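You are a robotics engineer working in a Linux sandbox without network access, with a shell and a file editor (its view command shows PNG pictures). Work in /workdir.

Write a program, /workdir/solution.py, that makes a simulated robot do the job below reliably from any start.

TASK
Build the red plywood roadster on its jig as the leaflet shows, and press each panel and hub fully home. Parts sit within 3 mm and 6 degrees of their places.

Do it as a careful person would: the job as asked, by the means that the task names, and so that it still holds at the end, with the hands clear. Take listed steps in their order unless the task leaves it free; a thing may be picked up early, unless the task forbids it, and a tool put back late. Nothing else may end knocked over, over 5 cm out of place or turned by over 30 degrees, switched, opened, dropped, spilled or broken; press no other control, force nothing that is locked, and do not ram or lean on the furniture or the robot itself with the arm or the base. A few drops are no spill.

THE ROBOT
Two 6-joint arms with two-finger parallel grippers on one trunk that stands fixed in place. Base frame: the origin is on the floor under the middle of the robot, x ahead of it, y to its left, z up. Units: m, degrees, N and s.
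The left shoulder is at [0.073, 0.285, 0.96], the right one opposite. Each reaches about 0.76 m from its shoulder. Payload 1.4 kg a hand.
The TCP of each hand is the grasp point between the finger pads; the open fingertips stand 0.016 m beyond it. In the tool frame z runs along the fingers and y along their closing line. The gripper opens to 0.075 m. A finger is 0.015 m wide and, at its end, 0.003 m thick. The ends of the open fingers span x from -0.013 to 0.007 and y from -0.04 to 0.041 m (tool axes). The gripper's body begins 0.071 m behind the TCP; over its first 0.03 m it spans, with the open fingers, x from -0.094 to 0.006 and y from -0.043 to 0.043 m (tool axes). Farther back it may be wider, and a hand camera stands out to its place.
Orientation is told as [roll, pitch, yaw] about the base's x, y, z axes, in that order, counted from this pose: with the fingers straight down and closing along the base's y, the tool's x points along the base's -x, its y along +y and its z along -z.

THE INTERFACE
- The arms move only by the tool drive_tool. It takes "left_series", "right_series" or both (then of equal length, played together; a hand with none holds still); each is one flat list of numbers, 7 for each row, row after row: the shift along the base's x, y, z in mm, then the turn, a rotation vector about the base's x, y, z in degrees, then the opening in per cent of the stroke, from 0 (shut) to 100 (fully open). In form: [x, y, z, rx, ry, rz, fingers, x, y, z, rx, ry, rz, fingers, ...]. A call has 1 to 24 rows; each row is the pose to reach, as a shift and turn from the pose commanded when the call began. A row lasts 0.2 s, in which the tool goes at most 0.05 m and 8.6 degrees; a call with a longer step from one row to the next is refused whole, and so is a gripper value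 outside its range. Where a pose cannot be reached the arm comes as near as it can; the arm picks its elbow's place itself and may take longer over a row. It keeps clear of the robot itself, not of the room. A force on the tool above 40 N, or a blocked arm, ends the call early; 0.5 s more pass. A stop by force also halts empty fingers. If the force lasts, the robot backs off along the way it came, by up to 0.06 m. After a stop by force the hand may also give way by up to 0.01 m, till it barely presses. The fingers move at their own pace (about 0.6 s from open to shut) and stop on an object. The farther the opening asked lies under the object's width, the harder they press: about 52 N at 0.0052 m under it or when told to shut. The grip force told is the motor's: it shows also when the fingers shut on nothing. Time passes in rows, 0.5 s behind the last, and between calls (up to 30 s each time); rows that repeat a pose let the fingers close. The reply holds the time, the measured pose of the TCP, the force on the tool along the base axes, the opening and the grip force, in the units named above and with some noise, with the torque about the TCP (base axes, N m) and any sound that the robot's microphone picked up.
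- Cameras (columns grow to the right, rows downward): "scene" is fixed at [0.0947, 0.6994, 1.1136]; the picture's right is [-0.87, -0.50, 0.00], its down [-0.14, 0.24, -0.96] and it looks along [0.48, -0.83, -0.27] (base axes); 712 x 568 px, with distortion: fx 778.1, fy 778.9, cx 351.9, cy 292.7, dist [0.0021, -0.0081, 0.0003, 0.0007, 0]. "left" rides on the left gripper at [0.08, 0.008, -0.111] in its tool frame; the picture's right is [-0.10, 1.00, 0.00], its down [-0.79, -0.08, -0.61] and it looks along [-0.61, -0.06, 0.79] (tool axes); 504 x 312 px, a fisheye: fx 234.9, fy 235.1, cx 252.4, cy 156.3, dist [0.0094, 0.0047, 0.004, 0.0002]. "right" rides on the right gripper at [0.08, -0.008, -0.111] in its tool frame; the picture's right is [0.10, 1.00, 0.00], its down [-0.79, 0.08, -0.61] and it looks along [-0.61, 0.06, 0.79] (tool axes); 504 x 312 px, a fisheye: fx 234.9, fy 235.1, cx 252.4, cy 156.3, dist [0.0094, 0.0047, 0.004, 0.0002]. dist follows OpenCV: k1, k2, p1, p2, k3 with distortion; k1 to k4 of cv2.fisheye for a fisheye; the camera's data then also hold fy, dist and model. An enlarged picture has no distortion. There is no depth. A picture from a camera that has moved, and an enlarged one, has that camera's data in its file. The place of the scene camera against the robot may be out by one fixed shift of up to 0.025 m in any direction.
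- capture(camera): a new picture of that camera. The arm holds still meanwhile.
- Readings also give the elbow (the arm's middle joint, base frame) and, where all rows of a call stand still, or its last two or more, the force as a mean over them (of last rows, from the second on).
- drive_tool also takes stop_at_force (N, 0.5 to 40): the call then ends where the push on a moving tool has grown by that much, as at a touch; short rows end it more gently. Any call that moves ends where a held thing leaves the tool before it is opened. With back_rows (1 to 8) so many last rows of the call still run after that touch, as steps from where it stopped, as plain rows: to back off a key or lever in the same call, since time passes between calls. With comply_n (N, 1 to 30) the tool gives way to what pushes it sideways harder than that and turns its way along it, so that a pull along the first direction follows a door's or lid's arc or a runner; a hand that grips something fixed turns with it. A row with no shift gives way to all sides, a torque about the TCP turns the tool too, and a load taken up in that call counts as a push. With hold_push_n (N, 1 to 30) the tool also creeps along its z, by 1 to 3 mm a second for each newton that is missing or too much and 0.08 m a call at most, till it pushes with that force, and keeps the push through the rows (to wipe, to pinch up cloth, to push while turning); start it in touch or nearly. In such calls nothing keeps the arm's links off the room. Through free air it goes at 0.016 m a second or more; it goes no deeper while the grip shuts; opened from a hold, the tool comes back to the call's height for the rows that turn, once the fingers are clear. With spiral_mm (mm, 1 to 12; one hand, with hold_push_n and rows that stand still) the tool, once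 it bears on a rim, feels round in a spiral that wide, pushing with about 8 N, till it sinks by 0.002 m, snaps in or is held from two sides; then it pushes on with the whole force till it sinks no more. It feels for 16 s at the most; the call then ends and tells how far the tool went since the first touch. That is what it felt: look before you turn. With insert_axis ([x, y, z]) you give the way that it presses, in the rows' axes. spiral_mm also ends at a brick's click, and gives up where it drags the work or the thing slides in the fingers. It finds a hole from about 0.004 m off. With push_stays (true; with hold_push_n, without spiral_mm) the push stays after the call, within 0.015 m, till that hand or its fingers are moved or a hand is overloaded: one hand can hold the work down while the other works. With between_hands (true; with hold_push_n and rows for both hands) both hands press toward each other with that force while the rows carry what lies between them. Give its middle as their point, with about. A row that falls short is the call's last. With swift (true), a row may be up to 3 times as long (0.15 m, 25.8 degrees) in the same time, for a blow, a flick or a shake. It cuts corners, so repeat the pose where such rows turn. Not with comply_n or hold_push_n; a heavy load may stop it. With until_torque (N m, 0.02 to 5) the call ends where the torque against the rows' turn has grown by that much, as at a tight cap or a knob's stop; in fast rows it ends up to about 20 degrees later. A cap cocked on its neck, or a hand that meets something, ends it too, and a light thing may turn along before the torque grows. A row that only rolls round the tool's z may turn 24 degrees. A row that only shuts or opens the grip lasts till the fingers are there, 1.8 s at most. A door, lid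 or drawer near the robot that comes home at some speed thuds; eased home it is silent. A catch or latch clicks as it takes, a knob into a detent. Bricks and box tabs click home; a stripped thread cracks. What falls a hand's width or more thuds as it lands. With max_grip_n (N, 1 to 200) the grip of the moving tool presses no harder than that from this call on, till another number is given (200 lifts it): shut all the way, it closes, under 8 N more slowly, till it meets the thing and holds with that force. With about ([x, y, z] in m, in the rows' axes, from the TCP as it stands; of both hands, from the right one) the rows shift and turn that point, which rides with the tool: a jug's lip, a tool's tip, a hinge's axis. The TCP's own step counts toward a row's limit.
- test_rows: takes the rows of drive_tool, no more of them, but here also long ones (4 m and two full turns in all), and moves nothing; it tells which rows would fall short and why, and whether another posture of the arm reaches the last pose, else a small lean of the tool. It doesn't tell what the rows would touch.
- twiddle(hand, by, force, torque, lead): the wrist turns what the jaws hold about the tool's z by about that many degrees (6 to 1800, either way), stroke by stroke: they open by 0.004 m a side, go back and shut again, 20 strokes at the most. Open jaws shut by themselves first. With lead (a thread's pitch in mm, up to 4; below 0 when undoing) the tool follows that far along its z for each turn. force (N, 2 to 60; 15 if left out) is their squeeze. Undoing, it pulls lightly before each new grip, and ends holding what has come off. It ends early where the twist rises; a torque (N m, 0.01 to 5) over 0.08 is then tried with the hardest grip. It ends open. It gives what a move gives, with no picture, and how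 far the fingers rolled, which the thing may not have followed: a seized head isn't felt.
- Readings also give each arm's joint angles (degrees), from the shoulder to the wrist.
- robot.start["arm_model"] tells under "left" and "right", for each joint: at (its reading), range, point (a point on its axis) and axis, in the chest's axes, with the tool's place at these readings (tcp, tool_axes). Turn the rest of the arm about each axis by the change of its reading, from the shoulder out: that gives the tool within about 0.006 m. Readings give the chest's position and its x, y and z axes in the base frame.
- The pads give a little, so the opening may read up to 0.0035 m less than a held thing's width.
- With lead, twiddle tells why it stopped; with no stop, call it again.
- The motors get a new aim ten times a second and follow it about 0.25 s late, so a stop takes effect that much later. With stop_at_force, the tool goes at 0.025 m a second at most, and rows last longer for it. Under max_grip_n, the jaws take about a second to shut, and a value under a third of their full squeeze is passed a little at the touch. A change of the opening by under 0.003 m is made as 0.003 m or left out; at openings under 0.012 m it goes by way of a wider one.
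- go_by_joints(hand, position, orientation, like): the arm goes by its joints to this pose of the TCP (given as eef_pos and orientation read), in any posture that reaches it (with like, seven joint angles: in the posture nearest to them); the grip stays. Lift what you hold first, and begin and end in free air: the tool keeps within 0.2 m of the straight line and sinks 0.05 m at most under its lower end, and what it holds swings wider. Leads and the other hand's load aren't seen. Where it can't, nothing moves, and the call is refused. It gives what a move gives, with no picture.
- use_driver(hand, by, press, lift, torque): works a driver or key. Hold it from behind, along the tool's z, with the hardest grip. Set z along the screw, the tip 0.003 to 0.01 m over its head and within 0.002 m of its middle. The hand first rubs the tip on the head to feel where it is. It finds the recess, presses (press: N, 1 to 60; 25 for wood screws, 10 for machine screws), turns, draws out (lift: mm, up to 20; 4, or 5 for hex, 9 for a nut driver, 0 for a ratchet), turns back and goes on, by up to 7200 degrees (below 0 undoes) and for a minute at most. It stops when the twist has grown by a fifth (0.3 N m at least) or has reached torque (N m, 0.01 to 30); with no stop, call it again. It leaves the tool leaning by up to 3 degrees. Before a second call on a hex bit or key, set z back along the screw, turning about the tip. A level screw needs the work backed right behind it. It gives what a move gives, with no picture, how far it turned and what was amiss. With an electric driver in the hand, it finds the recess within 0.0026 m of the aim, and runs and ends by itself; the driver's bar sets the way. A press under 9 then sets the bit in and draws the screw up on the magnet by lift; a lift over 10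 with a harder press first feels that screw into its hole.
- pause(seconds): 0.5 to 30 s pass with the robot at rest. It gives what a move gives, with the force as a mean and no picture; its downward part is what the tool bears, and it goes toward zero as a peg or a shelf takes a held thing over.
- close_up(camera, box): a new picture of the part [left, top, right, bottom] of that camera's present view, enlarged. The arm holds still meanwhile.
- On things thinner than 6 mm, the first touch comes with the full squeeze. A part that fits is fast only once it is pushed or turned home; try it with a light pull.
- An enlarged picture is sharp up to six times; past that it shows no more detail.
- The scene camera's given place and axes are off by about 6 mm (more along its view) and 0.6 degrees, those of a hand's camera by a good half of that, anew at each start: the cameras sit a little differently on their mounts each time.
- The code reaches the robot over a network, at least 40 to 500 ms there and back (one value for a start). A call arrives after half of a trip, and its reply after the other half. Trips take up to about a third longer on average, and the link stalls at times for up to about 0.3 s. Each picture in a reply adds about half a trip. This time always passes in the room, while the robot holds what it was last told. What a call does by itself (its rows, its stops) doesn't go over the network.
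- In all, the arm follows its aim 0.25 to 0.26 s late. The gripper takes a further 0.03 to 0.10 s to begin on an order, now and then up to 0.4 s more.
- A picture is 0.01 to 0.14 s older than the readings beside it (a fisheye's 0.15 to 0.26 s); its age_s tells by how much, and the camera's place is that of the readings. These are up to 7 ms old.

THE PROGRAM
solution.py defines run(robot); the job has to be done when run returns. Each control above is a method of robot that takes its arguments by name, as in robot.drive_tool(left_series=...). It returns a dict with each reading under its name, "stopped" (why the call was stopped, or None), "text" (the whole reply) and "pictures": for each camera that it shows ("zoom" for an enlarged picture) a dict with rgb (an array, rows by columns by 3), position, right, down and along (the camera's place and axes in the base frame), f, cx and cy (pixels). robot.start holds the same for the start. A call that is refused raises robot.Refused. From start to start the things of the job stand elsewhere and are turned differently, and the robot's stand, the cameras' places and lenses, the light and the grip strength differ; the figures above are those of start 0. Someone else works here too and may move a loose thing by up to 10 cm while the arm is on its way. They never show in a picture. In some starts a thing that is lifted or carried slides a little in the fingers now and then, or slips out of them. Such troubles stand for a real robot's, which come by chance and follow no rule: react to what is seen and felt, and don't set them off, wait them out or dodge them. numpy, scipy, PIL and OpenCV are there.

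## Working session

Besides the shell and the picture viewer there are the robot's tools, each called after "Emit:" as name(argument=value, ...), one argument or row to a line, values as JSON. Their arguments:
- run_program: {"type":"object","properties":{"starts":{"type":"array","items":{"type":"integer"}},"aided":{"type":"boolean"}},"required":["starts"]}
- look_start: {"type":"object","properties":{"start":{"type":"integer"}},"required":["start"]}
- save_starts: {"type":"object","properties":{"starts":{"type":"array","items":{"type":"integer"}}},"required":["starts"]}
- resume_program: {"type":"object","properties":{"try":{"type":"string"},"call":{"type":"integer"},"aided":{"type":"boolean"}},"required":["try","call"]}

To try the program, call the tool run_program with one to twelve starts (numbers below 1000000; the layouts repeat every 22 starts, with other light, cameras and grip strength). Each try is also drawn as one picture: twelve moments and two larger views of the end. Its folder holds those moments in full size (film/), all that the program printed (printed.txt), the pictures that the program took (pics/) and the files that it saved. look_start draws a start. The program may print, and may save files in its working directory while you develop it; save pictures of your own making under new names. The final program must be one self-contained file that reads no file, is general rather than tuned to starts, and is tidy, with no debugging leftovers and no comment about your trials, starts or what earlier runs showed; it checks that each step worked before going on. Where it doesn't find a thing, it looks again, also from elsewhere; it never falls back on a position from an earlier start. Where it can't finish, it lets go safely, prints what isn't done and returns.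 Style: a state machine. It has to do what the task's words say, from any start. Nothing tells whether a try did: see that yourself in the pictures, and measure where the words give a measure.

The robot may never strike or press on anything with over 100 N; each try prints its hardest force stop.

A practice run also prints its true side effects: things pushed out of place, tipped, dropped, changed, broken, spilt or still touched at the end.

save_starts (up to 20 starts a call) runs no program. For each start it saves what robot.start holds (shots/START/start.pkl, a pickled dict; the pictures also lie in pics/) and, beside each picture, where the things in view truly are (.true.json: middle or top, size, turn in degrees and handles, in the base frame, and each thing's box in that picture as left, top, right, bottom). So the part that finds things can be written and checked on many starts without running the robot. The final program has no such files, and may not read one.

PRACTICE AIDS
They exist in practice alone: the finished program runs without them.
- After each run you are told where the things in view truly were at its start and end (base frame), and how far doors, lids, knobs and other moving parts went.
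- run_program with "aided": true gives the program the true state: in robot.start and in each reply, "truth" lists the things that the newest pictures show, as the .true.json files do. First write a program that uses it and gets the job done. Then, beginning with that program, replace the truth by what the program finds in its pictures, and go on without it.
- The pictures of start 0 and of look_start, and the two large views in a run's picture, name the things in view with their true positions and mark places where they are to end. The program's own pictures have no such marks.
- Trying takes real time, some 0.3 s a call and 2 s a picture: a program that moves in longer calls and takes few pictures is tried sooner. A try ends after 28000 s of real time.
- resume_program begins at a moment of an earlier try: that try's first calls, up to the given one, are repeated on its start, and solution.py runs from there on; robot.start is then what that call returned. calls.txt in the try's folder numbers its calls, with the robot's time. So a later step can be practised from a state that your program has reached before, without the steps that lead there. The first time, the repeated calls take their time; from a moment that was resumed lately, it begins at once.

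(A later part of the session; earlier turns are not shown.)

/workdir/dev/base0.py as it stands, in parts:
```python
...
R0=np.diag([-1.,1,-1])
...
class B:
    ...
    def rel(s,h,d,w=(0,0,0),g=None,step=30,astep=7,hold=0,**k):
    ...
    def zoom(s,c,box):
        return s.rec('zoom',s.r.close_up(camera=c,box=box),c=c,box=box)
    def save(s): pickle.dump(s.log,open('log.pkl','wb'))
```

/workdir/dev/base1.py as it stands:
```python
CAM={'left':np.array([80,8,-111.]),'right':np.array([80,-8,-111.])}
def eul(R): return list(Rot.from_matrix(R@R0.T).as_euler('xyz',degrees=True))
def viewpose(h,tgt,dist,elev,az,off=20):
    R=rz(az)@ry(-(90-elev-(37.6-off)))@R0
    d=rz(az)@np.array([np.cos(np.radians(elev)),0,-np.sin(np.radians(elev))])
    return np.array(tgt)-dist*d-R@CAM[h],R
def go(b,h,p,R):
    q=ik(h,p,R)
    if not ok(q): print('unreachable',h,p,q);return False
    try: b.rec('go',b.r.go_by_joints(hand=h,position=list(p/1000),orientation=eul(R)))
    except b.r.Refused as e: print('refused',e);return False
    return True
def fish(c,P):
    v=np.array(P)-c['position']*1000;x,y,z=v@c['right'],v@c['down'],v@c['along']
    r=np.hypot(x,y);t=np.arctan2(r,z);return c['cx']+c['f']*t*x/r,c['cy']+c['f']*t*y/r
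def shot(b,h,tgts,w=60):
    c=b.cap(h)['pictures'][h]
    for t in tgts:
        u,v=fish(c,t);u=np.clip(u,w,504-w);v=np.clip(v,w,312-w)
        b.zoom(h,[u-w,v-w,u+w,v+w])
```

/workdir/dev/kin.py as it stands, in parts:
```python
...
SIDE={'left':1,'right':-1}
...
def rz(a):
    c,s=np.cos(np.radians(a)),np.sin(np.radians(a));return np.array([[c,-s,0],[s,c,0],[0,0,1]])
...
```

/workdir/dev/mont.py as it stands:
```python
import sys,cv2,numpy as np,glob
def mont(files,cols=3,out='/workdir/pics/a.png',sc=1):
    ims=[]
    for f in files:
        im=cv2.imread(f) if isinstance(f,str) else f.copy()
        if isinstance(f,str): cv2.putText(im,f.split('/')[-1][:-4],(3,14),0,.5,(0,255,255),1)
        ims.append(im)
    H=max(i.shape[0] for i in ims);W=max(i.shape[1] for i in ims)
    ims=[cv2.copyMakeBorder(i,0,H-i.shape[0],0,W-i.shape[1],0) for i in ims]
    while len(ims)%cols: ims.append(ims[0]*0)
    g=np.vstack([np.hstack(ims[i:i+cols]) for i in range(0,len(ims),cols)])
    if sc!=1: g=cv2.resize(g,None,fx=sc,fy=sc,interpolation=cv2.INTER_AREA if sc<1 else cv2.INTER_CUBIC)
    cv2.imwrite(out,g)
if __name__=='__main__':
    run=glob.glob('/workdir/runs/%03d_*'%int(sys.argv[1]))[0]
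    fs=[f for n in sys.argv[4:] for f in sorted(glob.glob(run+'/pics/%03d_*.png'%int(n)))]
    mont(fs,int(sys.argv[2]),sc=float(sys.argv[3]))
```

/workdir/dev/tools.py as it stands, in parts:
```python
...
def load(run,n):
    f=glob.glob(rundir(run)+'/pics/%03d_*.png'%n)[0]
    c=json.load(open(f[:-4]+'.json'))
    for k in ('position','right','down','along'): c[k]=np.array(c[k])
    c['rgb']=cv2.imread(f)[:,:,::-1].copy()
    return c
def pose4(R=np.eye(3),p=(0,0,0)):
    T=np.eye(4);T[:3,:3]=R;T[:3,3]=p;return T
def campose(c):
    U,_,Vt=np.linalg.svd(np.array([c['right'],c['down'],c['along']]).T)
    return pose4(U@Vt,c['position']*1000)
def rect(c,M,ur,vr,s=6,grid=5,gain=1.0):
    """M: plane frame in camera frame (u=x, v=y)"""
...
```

View /workdir/pics/a.png

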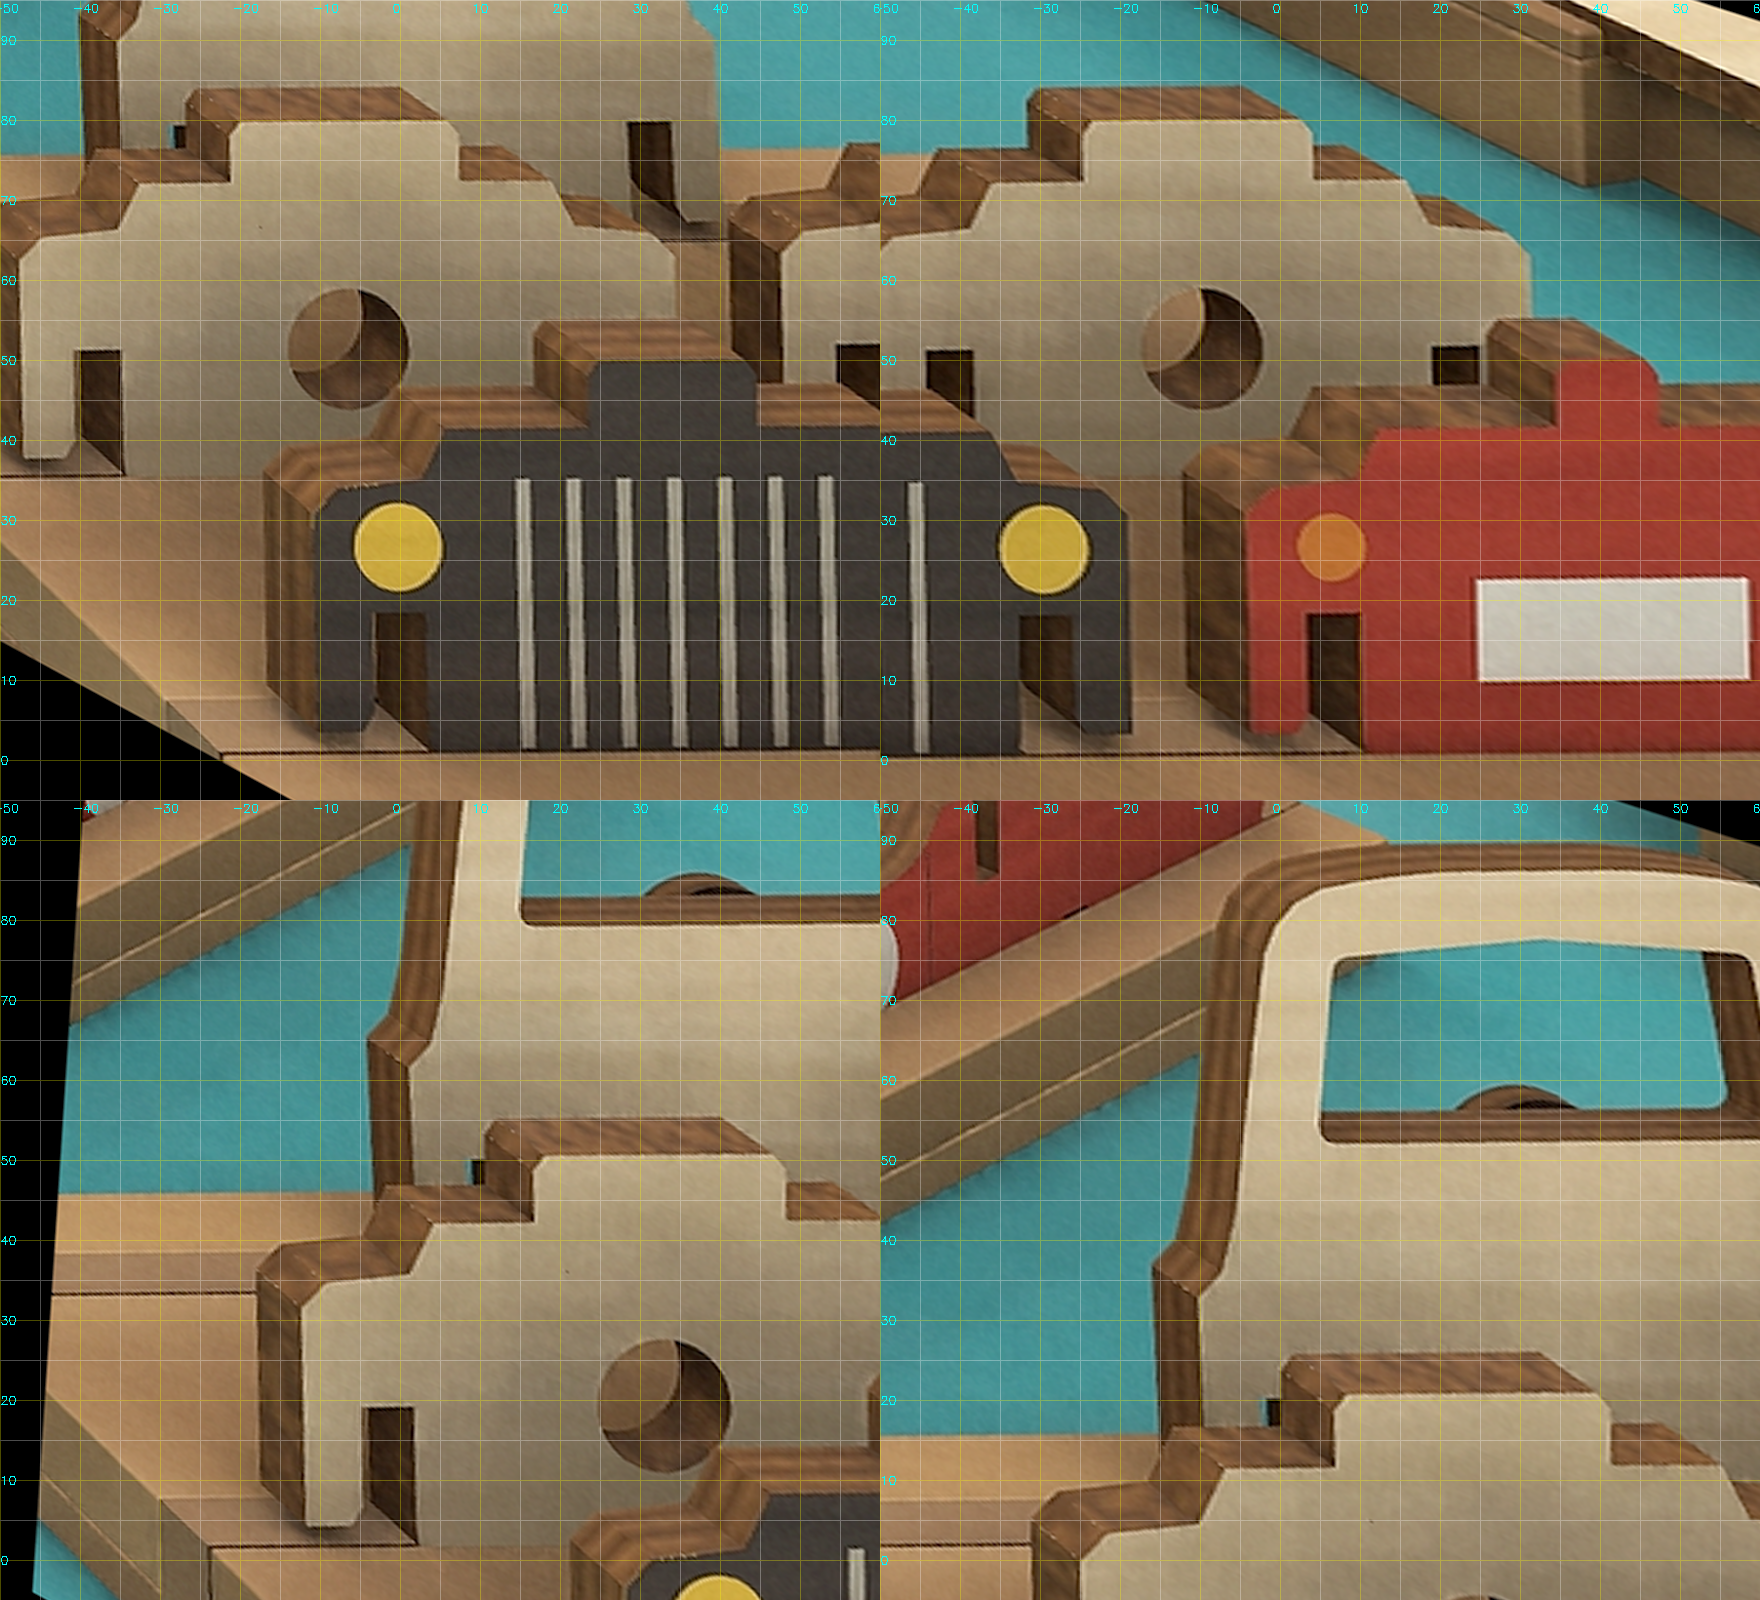

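View /workdir/pics/b.png

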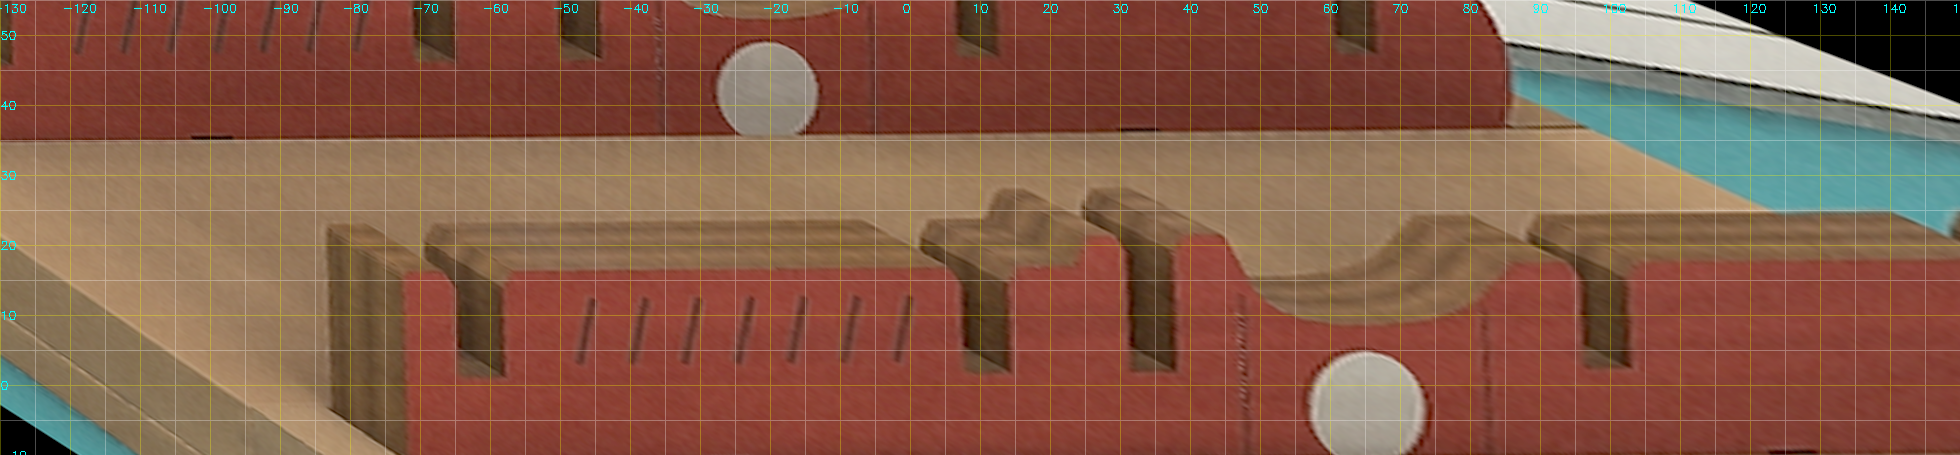

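```bash
cd /workdir/dev && cat >> tools.py <<'EOF'
def projfull(c,P):
    x,y,z=P[...,0],P[...,1],P[...,2]
    if c.get('model')=='fisheye':
        r=np.hypot(x,y);t=np.arctan2(r,z);k=c['dist'];t=t*(1+k[0]*t**2+k[1]*t**4+k[2]*t**6+k[3]*t**8)
        return np.stack([c['cx']+c['f']*t*x/r,c['cy']+c['fy']*t*y/r],-1)
    x=x/z;y=y/z
    if c.get('model')=='radial':
        k1,k2,p1,p2,k3=c['dist'];r=x*x+y*y;s=1+k1*r+k2*r*r+k3*r**3
        x,y=x*s+2*p1*x*y+p2*(r+2*x*x),y*s+p1*(r+2*y*y)+2*p2*x*y
    return np.stack([c['cx']+c['f']*x,c['cy']+c.get('fy',c['f'])*y],-1)
def truecam(s,cam,v=False):
    from scipy.optimize import least_squares
    d=pickle.load(open(f'/workdir/shots/{s}/start.pkl','rb'));c=d['pictures'][cam];T=campose(c)
    th=json.load(open(f'/workdir/shots/{s}/pics/000_{cam}.true.json'))['things']
    C=[];B=[]
    H,W=c['rgb'].shape[:2]
    for t in th:
        if 'windscreen' in t['name']: continue
        sz=np.array(t['size'])*500
        if t['tilt']==90: sz=sz[[0,2,1]]
        b=t['box']
        if b[0]<2 or b[1]<2 or b[2]>W-3 or b[3]>H-3: continue
        C.append(np.array([[a,b_,c_] for a in(-1,1) for b_ in(-1,1) for c_ in (-1,1)])*sz@rz(t['yaw']).T+np.array(t['centre'])*1000);B.append(b)
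    C=np.array(C);B=np.array(B)
    def TT(x): return pose4(Rot.from_rotvec(x[3:],degrees=True).as_matrix()@T[:3,:3],T[:3,3]+x[:3])
    def f(x):
        M=np.linalg.inv(TT(x));uv=projfull(c,C@M[:3,:3].T+M[:3,3])
        return (np.hstack([uv.min(1),uv.max(1)])-B).ravel()
    r=least_squares(f,np.zeros(6),loss='soft_l1')
    if v: print(s,cam,r.x,len(B),np.abs(r.fun).mean().round(2))
    return TT(r.x)
EOF
python3 -c "
from tools import *
for s in range(8):
  for c in ('scene','left','right'):
    try: truecam(s,c,True)
    except Exception as e: print(s,c,'x')
"
```

```text
0 scene [  5.87  15.83 -19.27  -0.17  -0.84   0.64] 15 3.93
0 left x
0 right x
1 scene [-16.18  17.86 -10.23  -0.62  -0.87  -0.25] 15 3.64
1 left x
1 right [-11.36   6.53  11.23  -1.78  -0.49  -2.3 ] 15 1.69
2 scene [  3.95 -12.15 -18.53   0.02   0.29   0.68] 15 2.88
2 left x
2 right [-4.89  6.83 19.11 -1.01  0.59 -2.3 ] 15 1.69
3 scene [-13.07   3.58 -10.46  -0.77  -0.7    0.09] 15 3.46
3 left [-3.33 -8.27 -5.24  0.59 -1.82  1.42] 15 2.04
3 right [21.09  5.09 27.51 -0.99  5.74  0.97] 15 2.4
4 scene [ -7.43   4.82 -17.59  -0.7   -0.7   -0.32] 15 3.61
4 left x
4 right x
5 scene [-19.57 -11.65   0.09  -0.58  -0.62   0.36] 15 3.57
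5 left x
5 right x
6 scene [  9.14  14.75 -22.99  -1.83  -0.46   0.52] 15 3.52
6 left x
6 right x
7 scene [ -2.85 -19.44   0.67  -0.32  -0.78  -0.12] 15 3.58
7 left [-8.06 -4.59  6.85  0.22  0.75 -2.18] 15 3.67
7 right [ 4.69 11.23 26.56 -1.45  4.44 -1.84] 15 2.17
```

```bash
cd /workdir/dev && sed -i 's/def TT(x): return pose4(Rot.from_rotvec(x\[3:\]/def TT(x): return pose4(Rot.from_rotvec(x[3:6]/; s/return (np.hstack(\[uv.min(1),uv.max(1)\])-B).ravel()/return (np.hstack([uv.min(1)-x[6],uv.max(1)+x[7]])-B).ravel()/; s/np.zeros(6),loss/np.zeros(8),loss/' tools.py && sed -i 's/    if v: print(s,cam,r.x/    if v>1: print(r.fun.reshape(-1,4))\n    if v: print(s,cam,r.x/' tools.py && python3 -c "
from tools import *
truecam(0,'scene',2)
for s in range(1,4): truecam(s,'scene',True)
"
```

```text
[[  2.8   -1.53  -2.94   2.58]
 [  3.22  -1.55  -2.06   2.9 ]
 [  4.31  -1.92  -2.2    2.64]
 [  5.37  -1.52  -0.71   2.45]
 [  2.12  -2.69   0.1    6.82]
 [ -1.25  -2.17  -1.14   9.63]
 [  1.65 -12.75  -2.25  -0.51]
 [ -1.13  -9.85  -7.     2.59]
 [  3.18  -8.82   0.09   3.62]
 [  1.45  -5.94  -2.91  12.38]
 [  5.88   0.5    4.95  -3.51]
 [  7.15   1.85   0.95  -3.95]
 [ -0.17  -0.35  -7.83   1.27]
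 [  0.08  -0.09  -6.19   0.23]
 [  0.36   0.24  -6.45   1.39]]
0 scene [ -45.47   37.33   31.18   12.92    9.4   -11.46 -205.45  198.27] 15 3.27
1 scene [ -50.71   20.31   34.14    8.33    5.61   -7.31 -121.01  115.55] 15 2.94
2 scene [ -53.32   -2.65   27.38    8.06    7.48   -7.01 -134.91  130.05] 15 2.21
3 scene [ -36.67   12.37   19.98    8.92    2.78   -7.29 -114.99  108.67] 15 2.78
```

```bash
cd /workdir/dev && cat > t3.py <<'EOF'
from tools import *
I=np.linalg.inv
ims=[]
M=pose4(rz(-8),[490,-60,772])
a=[rect(load(7,n),I(campose(load(7,n)))@M,(-150,150),(-65,65),6,0,1.1) for n in (46,47,48,49)]
im=a[0]
for x in a[1:]: im=np.where((x.sum(2)>0)[...,None],x,im)
c=dict(load(7,46));c['rgb']=c['rgb']*0
g=rect(c,I(campose(c))@M,(-150,150),(-65,65),6,5)
ims.append(cv2.add(im,g))
a=[rect(load(7,n),I(campose(load(7,n)))@M,(-150,150),(-65,65),6,0,1.1) for n in (12,13,14,15)]
im=a[0]
for x in a[1:]: im=np.where((x.sum(2)>0)[...,None],x,im)
ims.append(cv2.add(im,g))
mont(ims,1)
EOF
python3 t3.py
```

```text
(no output)
```

View /workdir/pics/a.png

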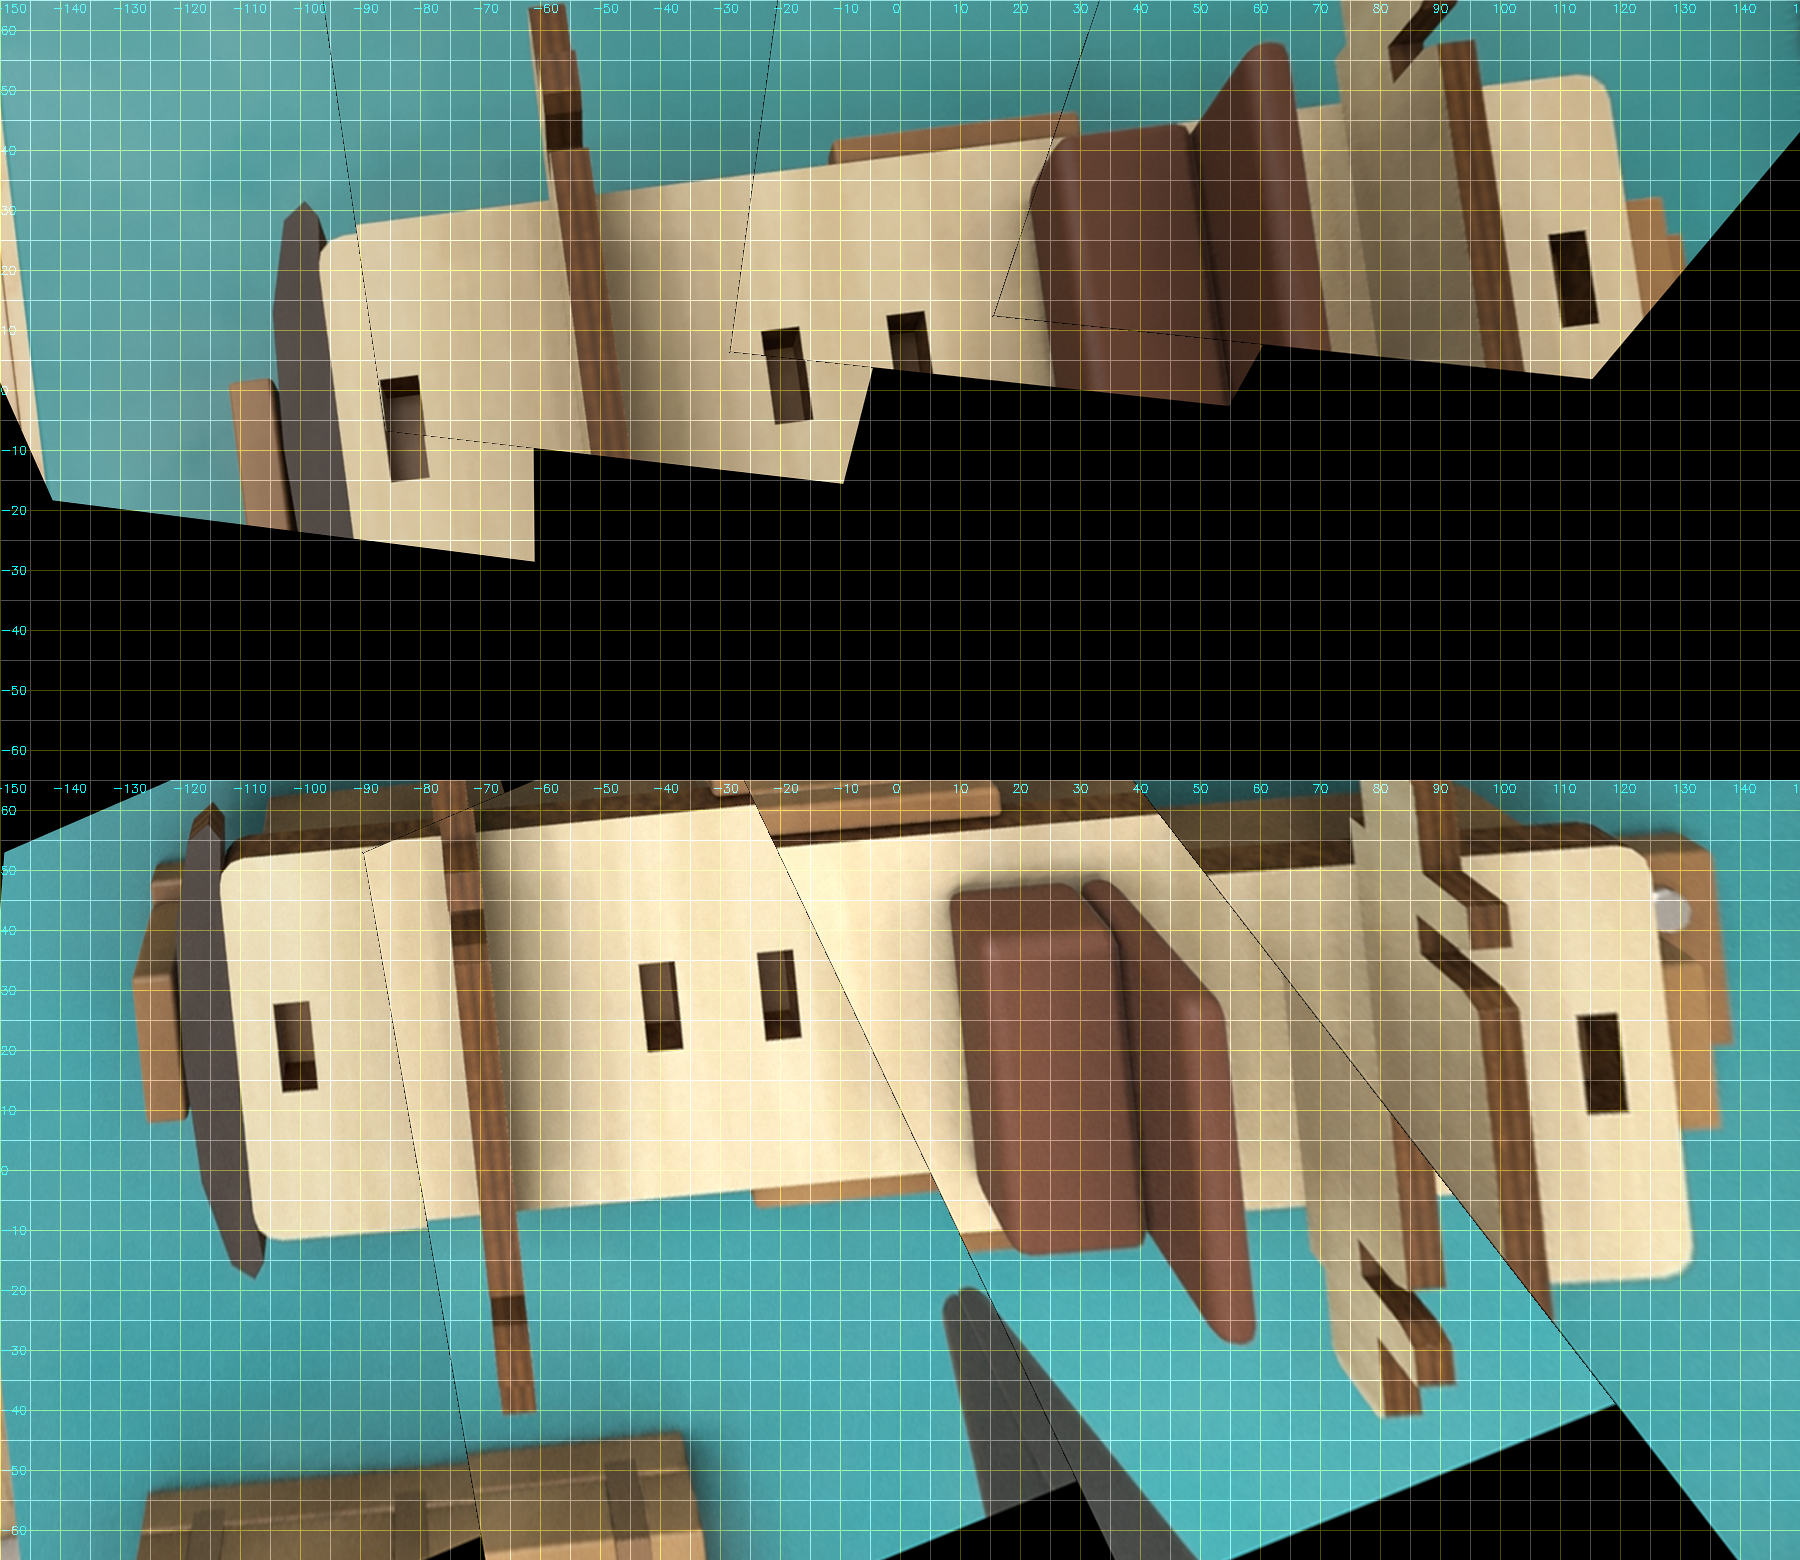

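```bash
cd /workdir/dev && python3 -c "
from tools import *
for n in (11,12,13,14,15,45,46,47,48,49):
    c=load(7,n);print(n,c['position']*1000,c['along']*100,c['right']*100,c['f'],c['cx'],c['cy'],c['age_s'])
"; cat ../runs/007*/calls.txt | sed -n 8,16p; sed -n 40,46p ../runs/007*/calls.txt
```

```text
11 [423.3 131.2 945.4] [ 23.32 -79.9  -55.44] [95.87 28.45 -0.69] 234.9 252.4 156.3 0.161
12 [427.3 129.8 948.3] [ 23.55 -81.1  -53.56] [96.22 27.22  1.1 ] 1031.8 655.3 598.5 0.179
13 [428.4 129.5 949.8] [ 23.84 -81.5  -52.81] [96.28 26.98  1.82] 1194.7 348.2 559.4 0.186
14 [428.2 129.6 949.6] [ 23.76 -81.47 -52.89] [96.29 26.94  1.76] 1160.5 -43.5 512.6 0.183
15 [428.2 129.6 949.6] [ 23.76 -81.48 -52.88] [96.29 26.93  1.77] 946.8 -280.6 438.2 0.17
45 [ 424.5 -146.9  949.3] [ 26.2   82.09 -50.74] [-95.83  28.33  -3.65] 234.9 252.4 156.3 0.197
46 [ 425.9 -148.7  949.9] [ 25.62  82.1  -51.03] [-96.03  27.64  -3.75] 896.6 -158.0 720.9 0.184
47 [ 426.9 -149.   950.1] [ 25.19  82.24 -51.01] [-96.19  27.02  -3.93] 1073.4 144.8 714.3 0.191
48 [ 427.2 -149.1  950.1] [ 25.07  82.29 -51.  ] [-96.24  26.84  -4.  ] 1115.9 506.8 611.4 0.212
49 [ 427.3 -149.1  950.1] [ 25.04  82.3  -50.99] [-96.26  26.79  -4.02] 999.7 727.9 493.3 0.199
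8 6.1 s close_up
9 7.6 s go_by_joints
10 7.7 s capture
11 8.0 s close_up
12 8.2 s close_up
13 8.4 s close_up
14 8.7 s close_up
15 10.2 s go_by_joints
16 10.4 s capture
40 22.6 s go_by_joints
41 22.8 s capture
42 23.1 s close_up
43 23.3 s close_up
44 23.5 s close_up
45 23.7 s close_up
```

```bash
cd /workdir && sed -i 's/    return True/    b.rel(h,[0,0,0],hold=4);return True/' dev/base1.py && cat > dev/e6.py <<'EOF'
def pin(c,P):
    v=np.array(P)-c['position']*1000;x,y,z=v@c['right'],v@c['down'],v@c['along']
    return c['cx']+c['f']*x/z,c['cy']+c['f']*y/z
def run(robot):
    b=B(robot)
    sc=robot.start['pictures']['scene']
    go(b,'right',np.array([260,-470,990.]),R0)
    go(b,'left',np.array([200,470,990.]),R0)
    for t,w in (([490,80,780],85),([614,408,770],90),([445,270,770],80),([425,-170,770],80),([558,-90,757],70)):
        u,v=pin(sc,t);print(u,v)
        b.zoom('scene',[u-w*1.25,v-w,u+w*1.25,v+w])
    V=[('left',[480,80,780],230,62,-30,[[400,80,780],[470,80,780],[560,80,780]],70),
       ('left',[480,80,780],250,45,-70,[[420,80,780],[550,80,780]],65),
       ('left',[400,80,780],190,35,-15,[[410,80,780]],75),
       ('left',[600,410,770],250,45,5,[[605,320,770],[593,400,770],[585,490,770]],55),
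       ('left',[440,270,780],250,50,0,[[420,320,780],[420,215,780]],60),
       ('right',[420,-170,770],220,45,0,[[420,-110,775],[420,-220,760]],65),
       ('right',[556,-149,757],220,55,10,[[556,-149,757]],55),
       ('right',[560,-30,757],240,50,30,[[560,-30,757]],55),
       ('right',[480,80,780],260,42,65,[[420,80,780],[550,80,780]],65),
       ]
    last='left'
    for h,t,dist,el,az,ts,w in V:
        if h!=last: go(b,last,np.array([300,300*SIDE[last],970.]),R0)
        if h!=last or t is V[0][1]: b.rel(h,[0,0,0],g=0,hold=3)
        last=h
        p,R=viewpose(h,t,dist,el,az);print(b.n,h,p.round())
        if go(b,h,p,R): shot(b,h,ts,w)
    b.save()
EOF
cat dev/base0.py dev/kin.py dev/base1.py dev/e6.py > solution.py
```

```text
(no output)
```

Emit:
run_program(
  starts=[15],
)

```text
start 15: the program ran to its end; ended at 46 s after 57 calls; force stops 0; side effects: none; picture: runs/009_start15/film.png
truly, at the start (base frame, m): black road wheel middle [0.413, -0.114, 0.775], turned -86.0 degrees; black road wheel middle [0.419, -0.204, 0.775], turned -86.0 degrees; black road wheel middle [0.455, -0.111, 0.775], turned -86.0 degrees; black road wheel middle [0.461, -0.201, 0.775], turned -86.0 degrees; red body side middle [0.593, 0.406, 0.767], turned -174.0 degrees; red body side middle [0.635, 0.41, 0.767], turned -174.0 degrees; black radiator middle [0.403, 0.316, 0.775], turned -89.0 degrees; red tailboard middle [0.405, 0.216, 0.775], turned -89.0 degrees; pale cross wall middle [0.441, 0.317, 0.775], turned -89.0 degrees; pale cross wall middle [0.443, 0.217, 0.775], turned -89.0 degrees; big windscreen middle [0.487, 0.268, 0.791], turned -89.0 degrees; striped engine cover middle [0.56, -0.03, 0.757], turned -118.0 degrees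; red rear deck middle [0.556, -0.149, 0.757], turned -58.0 degrees; pale hub middle [0.368, -0.073, 0.76], turned 94.0 degrees; pale hub middle [0.372, -0.133, 0.76], turned 94.0 degrees; pale hub middle [0.377, -0.192, 0.76], turned 94.0 degrees
truly, at the end (base frame, m): black road wheel middle [0.413, -0.114, 0.775], turned -86.0 degrees; black road wheel middle [0.419, -0.204, 0.775], turned -86.0 degrees; black road wheel middle [0.455, -0.111, 0.775], turned -86.0 degrees; black road wheel middle [0.461, -0.201, 0.775], turned -86.0 degrees; red body side middle [0.593, 0.406, 0.767], turned -174.0 degrees; red body side middle [0.635, 0.41, 0.767], turned -174.0 degrees; black radiator middle [0.403, 0.316, 0.775], turned -89.0 degrees; red tailboard middle [0.405, 0.216, 0.775], turned -89.0 degrees; pale cross wall middle [0.441, 0.317, 0.775], turned -89.0 degrees; pale cross wall middle [0.443, 0.217, 0.775], turned -89.0 degrees; big windscreen middle [0.487, 0.268, 0.791], turned -89.0 degrees; striped engine cover middle [0.56, -0.03, 0.757], turned -118.0 degrees; red rear deck middle [0.556, -0.149, 0.757], turned -58.0 degrees; pale hub middle [0.368, -0.073, 0.76], turned 94.0 degrees; pale hub middle [0.372, -0.133, 0.76], turned 94.0 degrees; pale hub middle [0.377, -0.192, 0.76], turned 94.0 degrees
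310.1078207380995 313.8036999348798
129.60800208625858 382.5435562874355
247.4984636771572 399.8322974001501
429.75353126286154 257.0767976627884
352.87038569912414 239.15197640447292
10 left [468.  78. 888.]
16 left [454. 129. 895.]
21 left [374.  79. 849.]
25 left [546. 397. 885.]
31 left [396. 262. 899.]
39 right [ 387. -162.  864.]
44 right [ 538. -144.  855.]
48 right [523. -42. 869.]
52 right [444.  22. 899.]
```

```bash
cd /workdir && ls runs/009*/pics | grep png | tr '\n' ' '; python3 dev/mont.py 9 7 0.45 $(seq 1 80)
```

```text
000_left.png 000_right.png 000_scene.png 006_zoom.png 007_zoom.png 008_zoom.png 009_zoom.png 010_zoom.png 015_left.png 016_zoom.png 017_zoom.png 018_zoom.png 021_left.png 022_zoom.png 023_zoom.png 027_left.png 028_zoom.png 032_left.png 033_zoom.png 034_zoom.png 035_zoom.png 038_left.png 039_zoom.png 040_zoom.png 048_right.png 049_zoom.png 050_zoom.png 054_right.png 055_zoom.png 058_right.png 059_zoom.png 063_right.png 064_zoom.png 065_zoom.png 
```

View /workdir/pics/a.png

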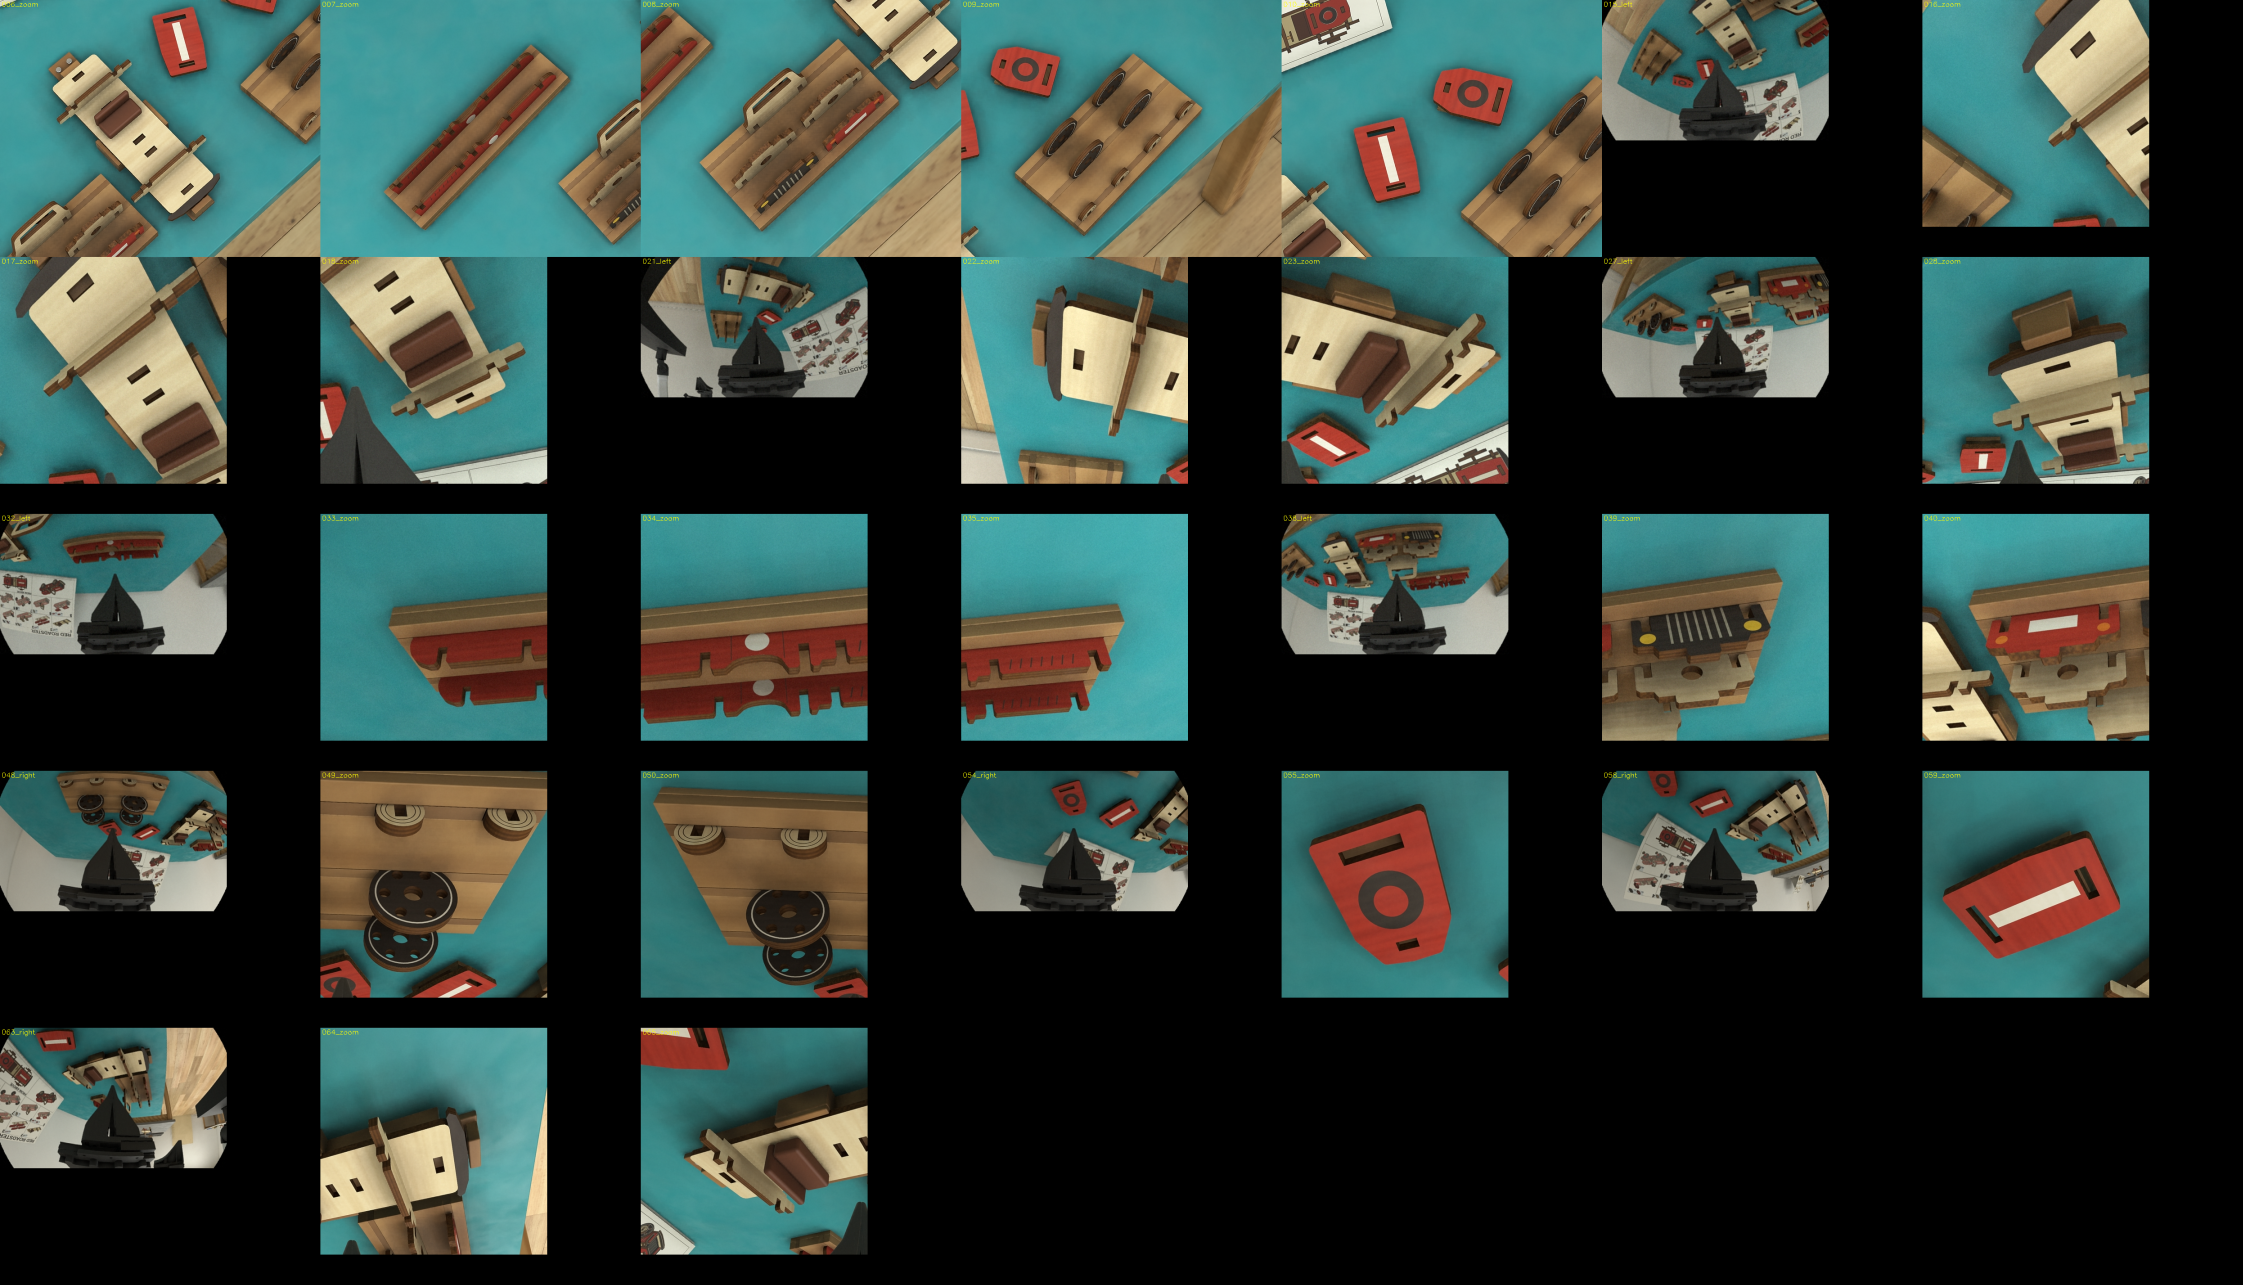

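```bash
cd /workdir/dev && cat > t3.py <<'EOF'
from tools import *
I=np.linalg.inv
def r(n,M,ur,vr,s=6,g=1.1): c=load(9,n);return rect(c,I(campose(c))@M,ur,vr,s,5,g)
mont([r(6,pose4(rz(-6),[490,80,772]),(-150,150),(-65,65)),r(7,pose4(rz(-84),[614,408,757]),(-150,150),(-50,50))],1)
mont([r(8,pose4(rz(-89),[445,267,757]),(-140,140),(-80,80),4),r(9,pose4(rz(-86),[416,-160,757]),(-140,140),(-80,80),4)],1,'/workdir/pics/b.png')
EOF
python3 t3.py
```

```text
(no output)
```

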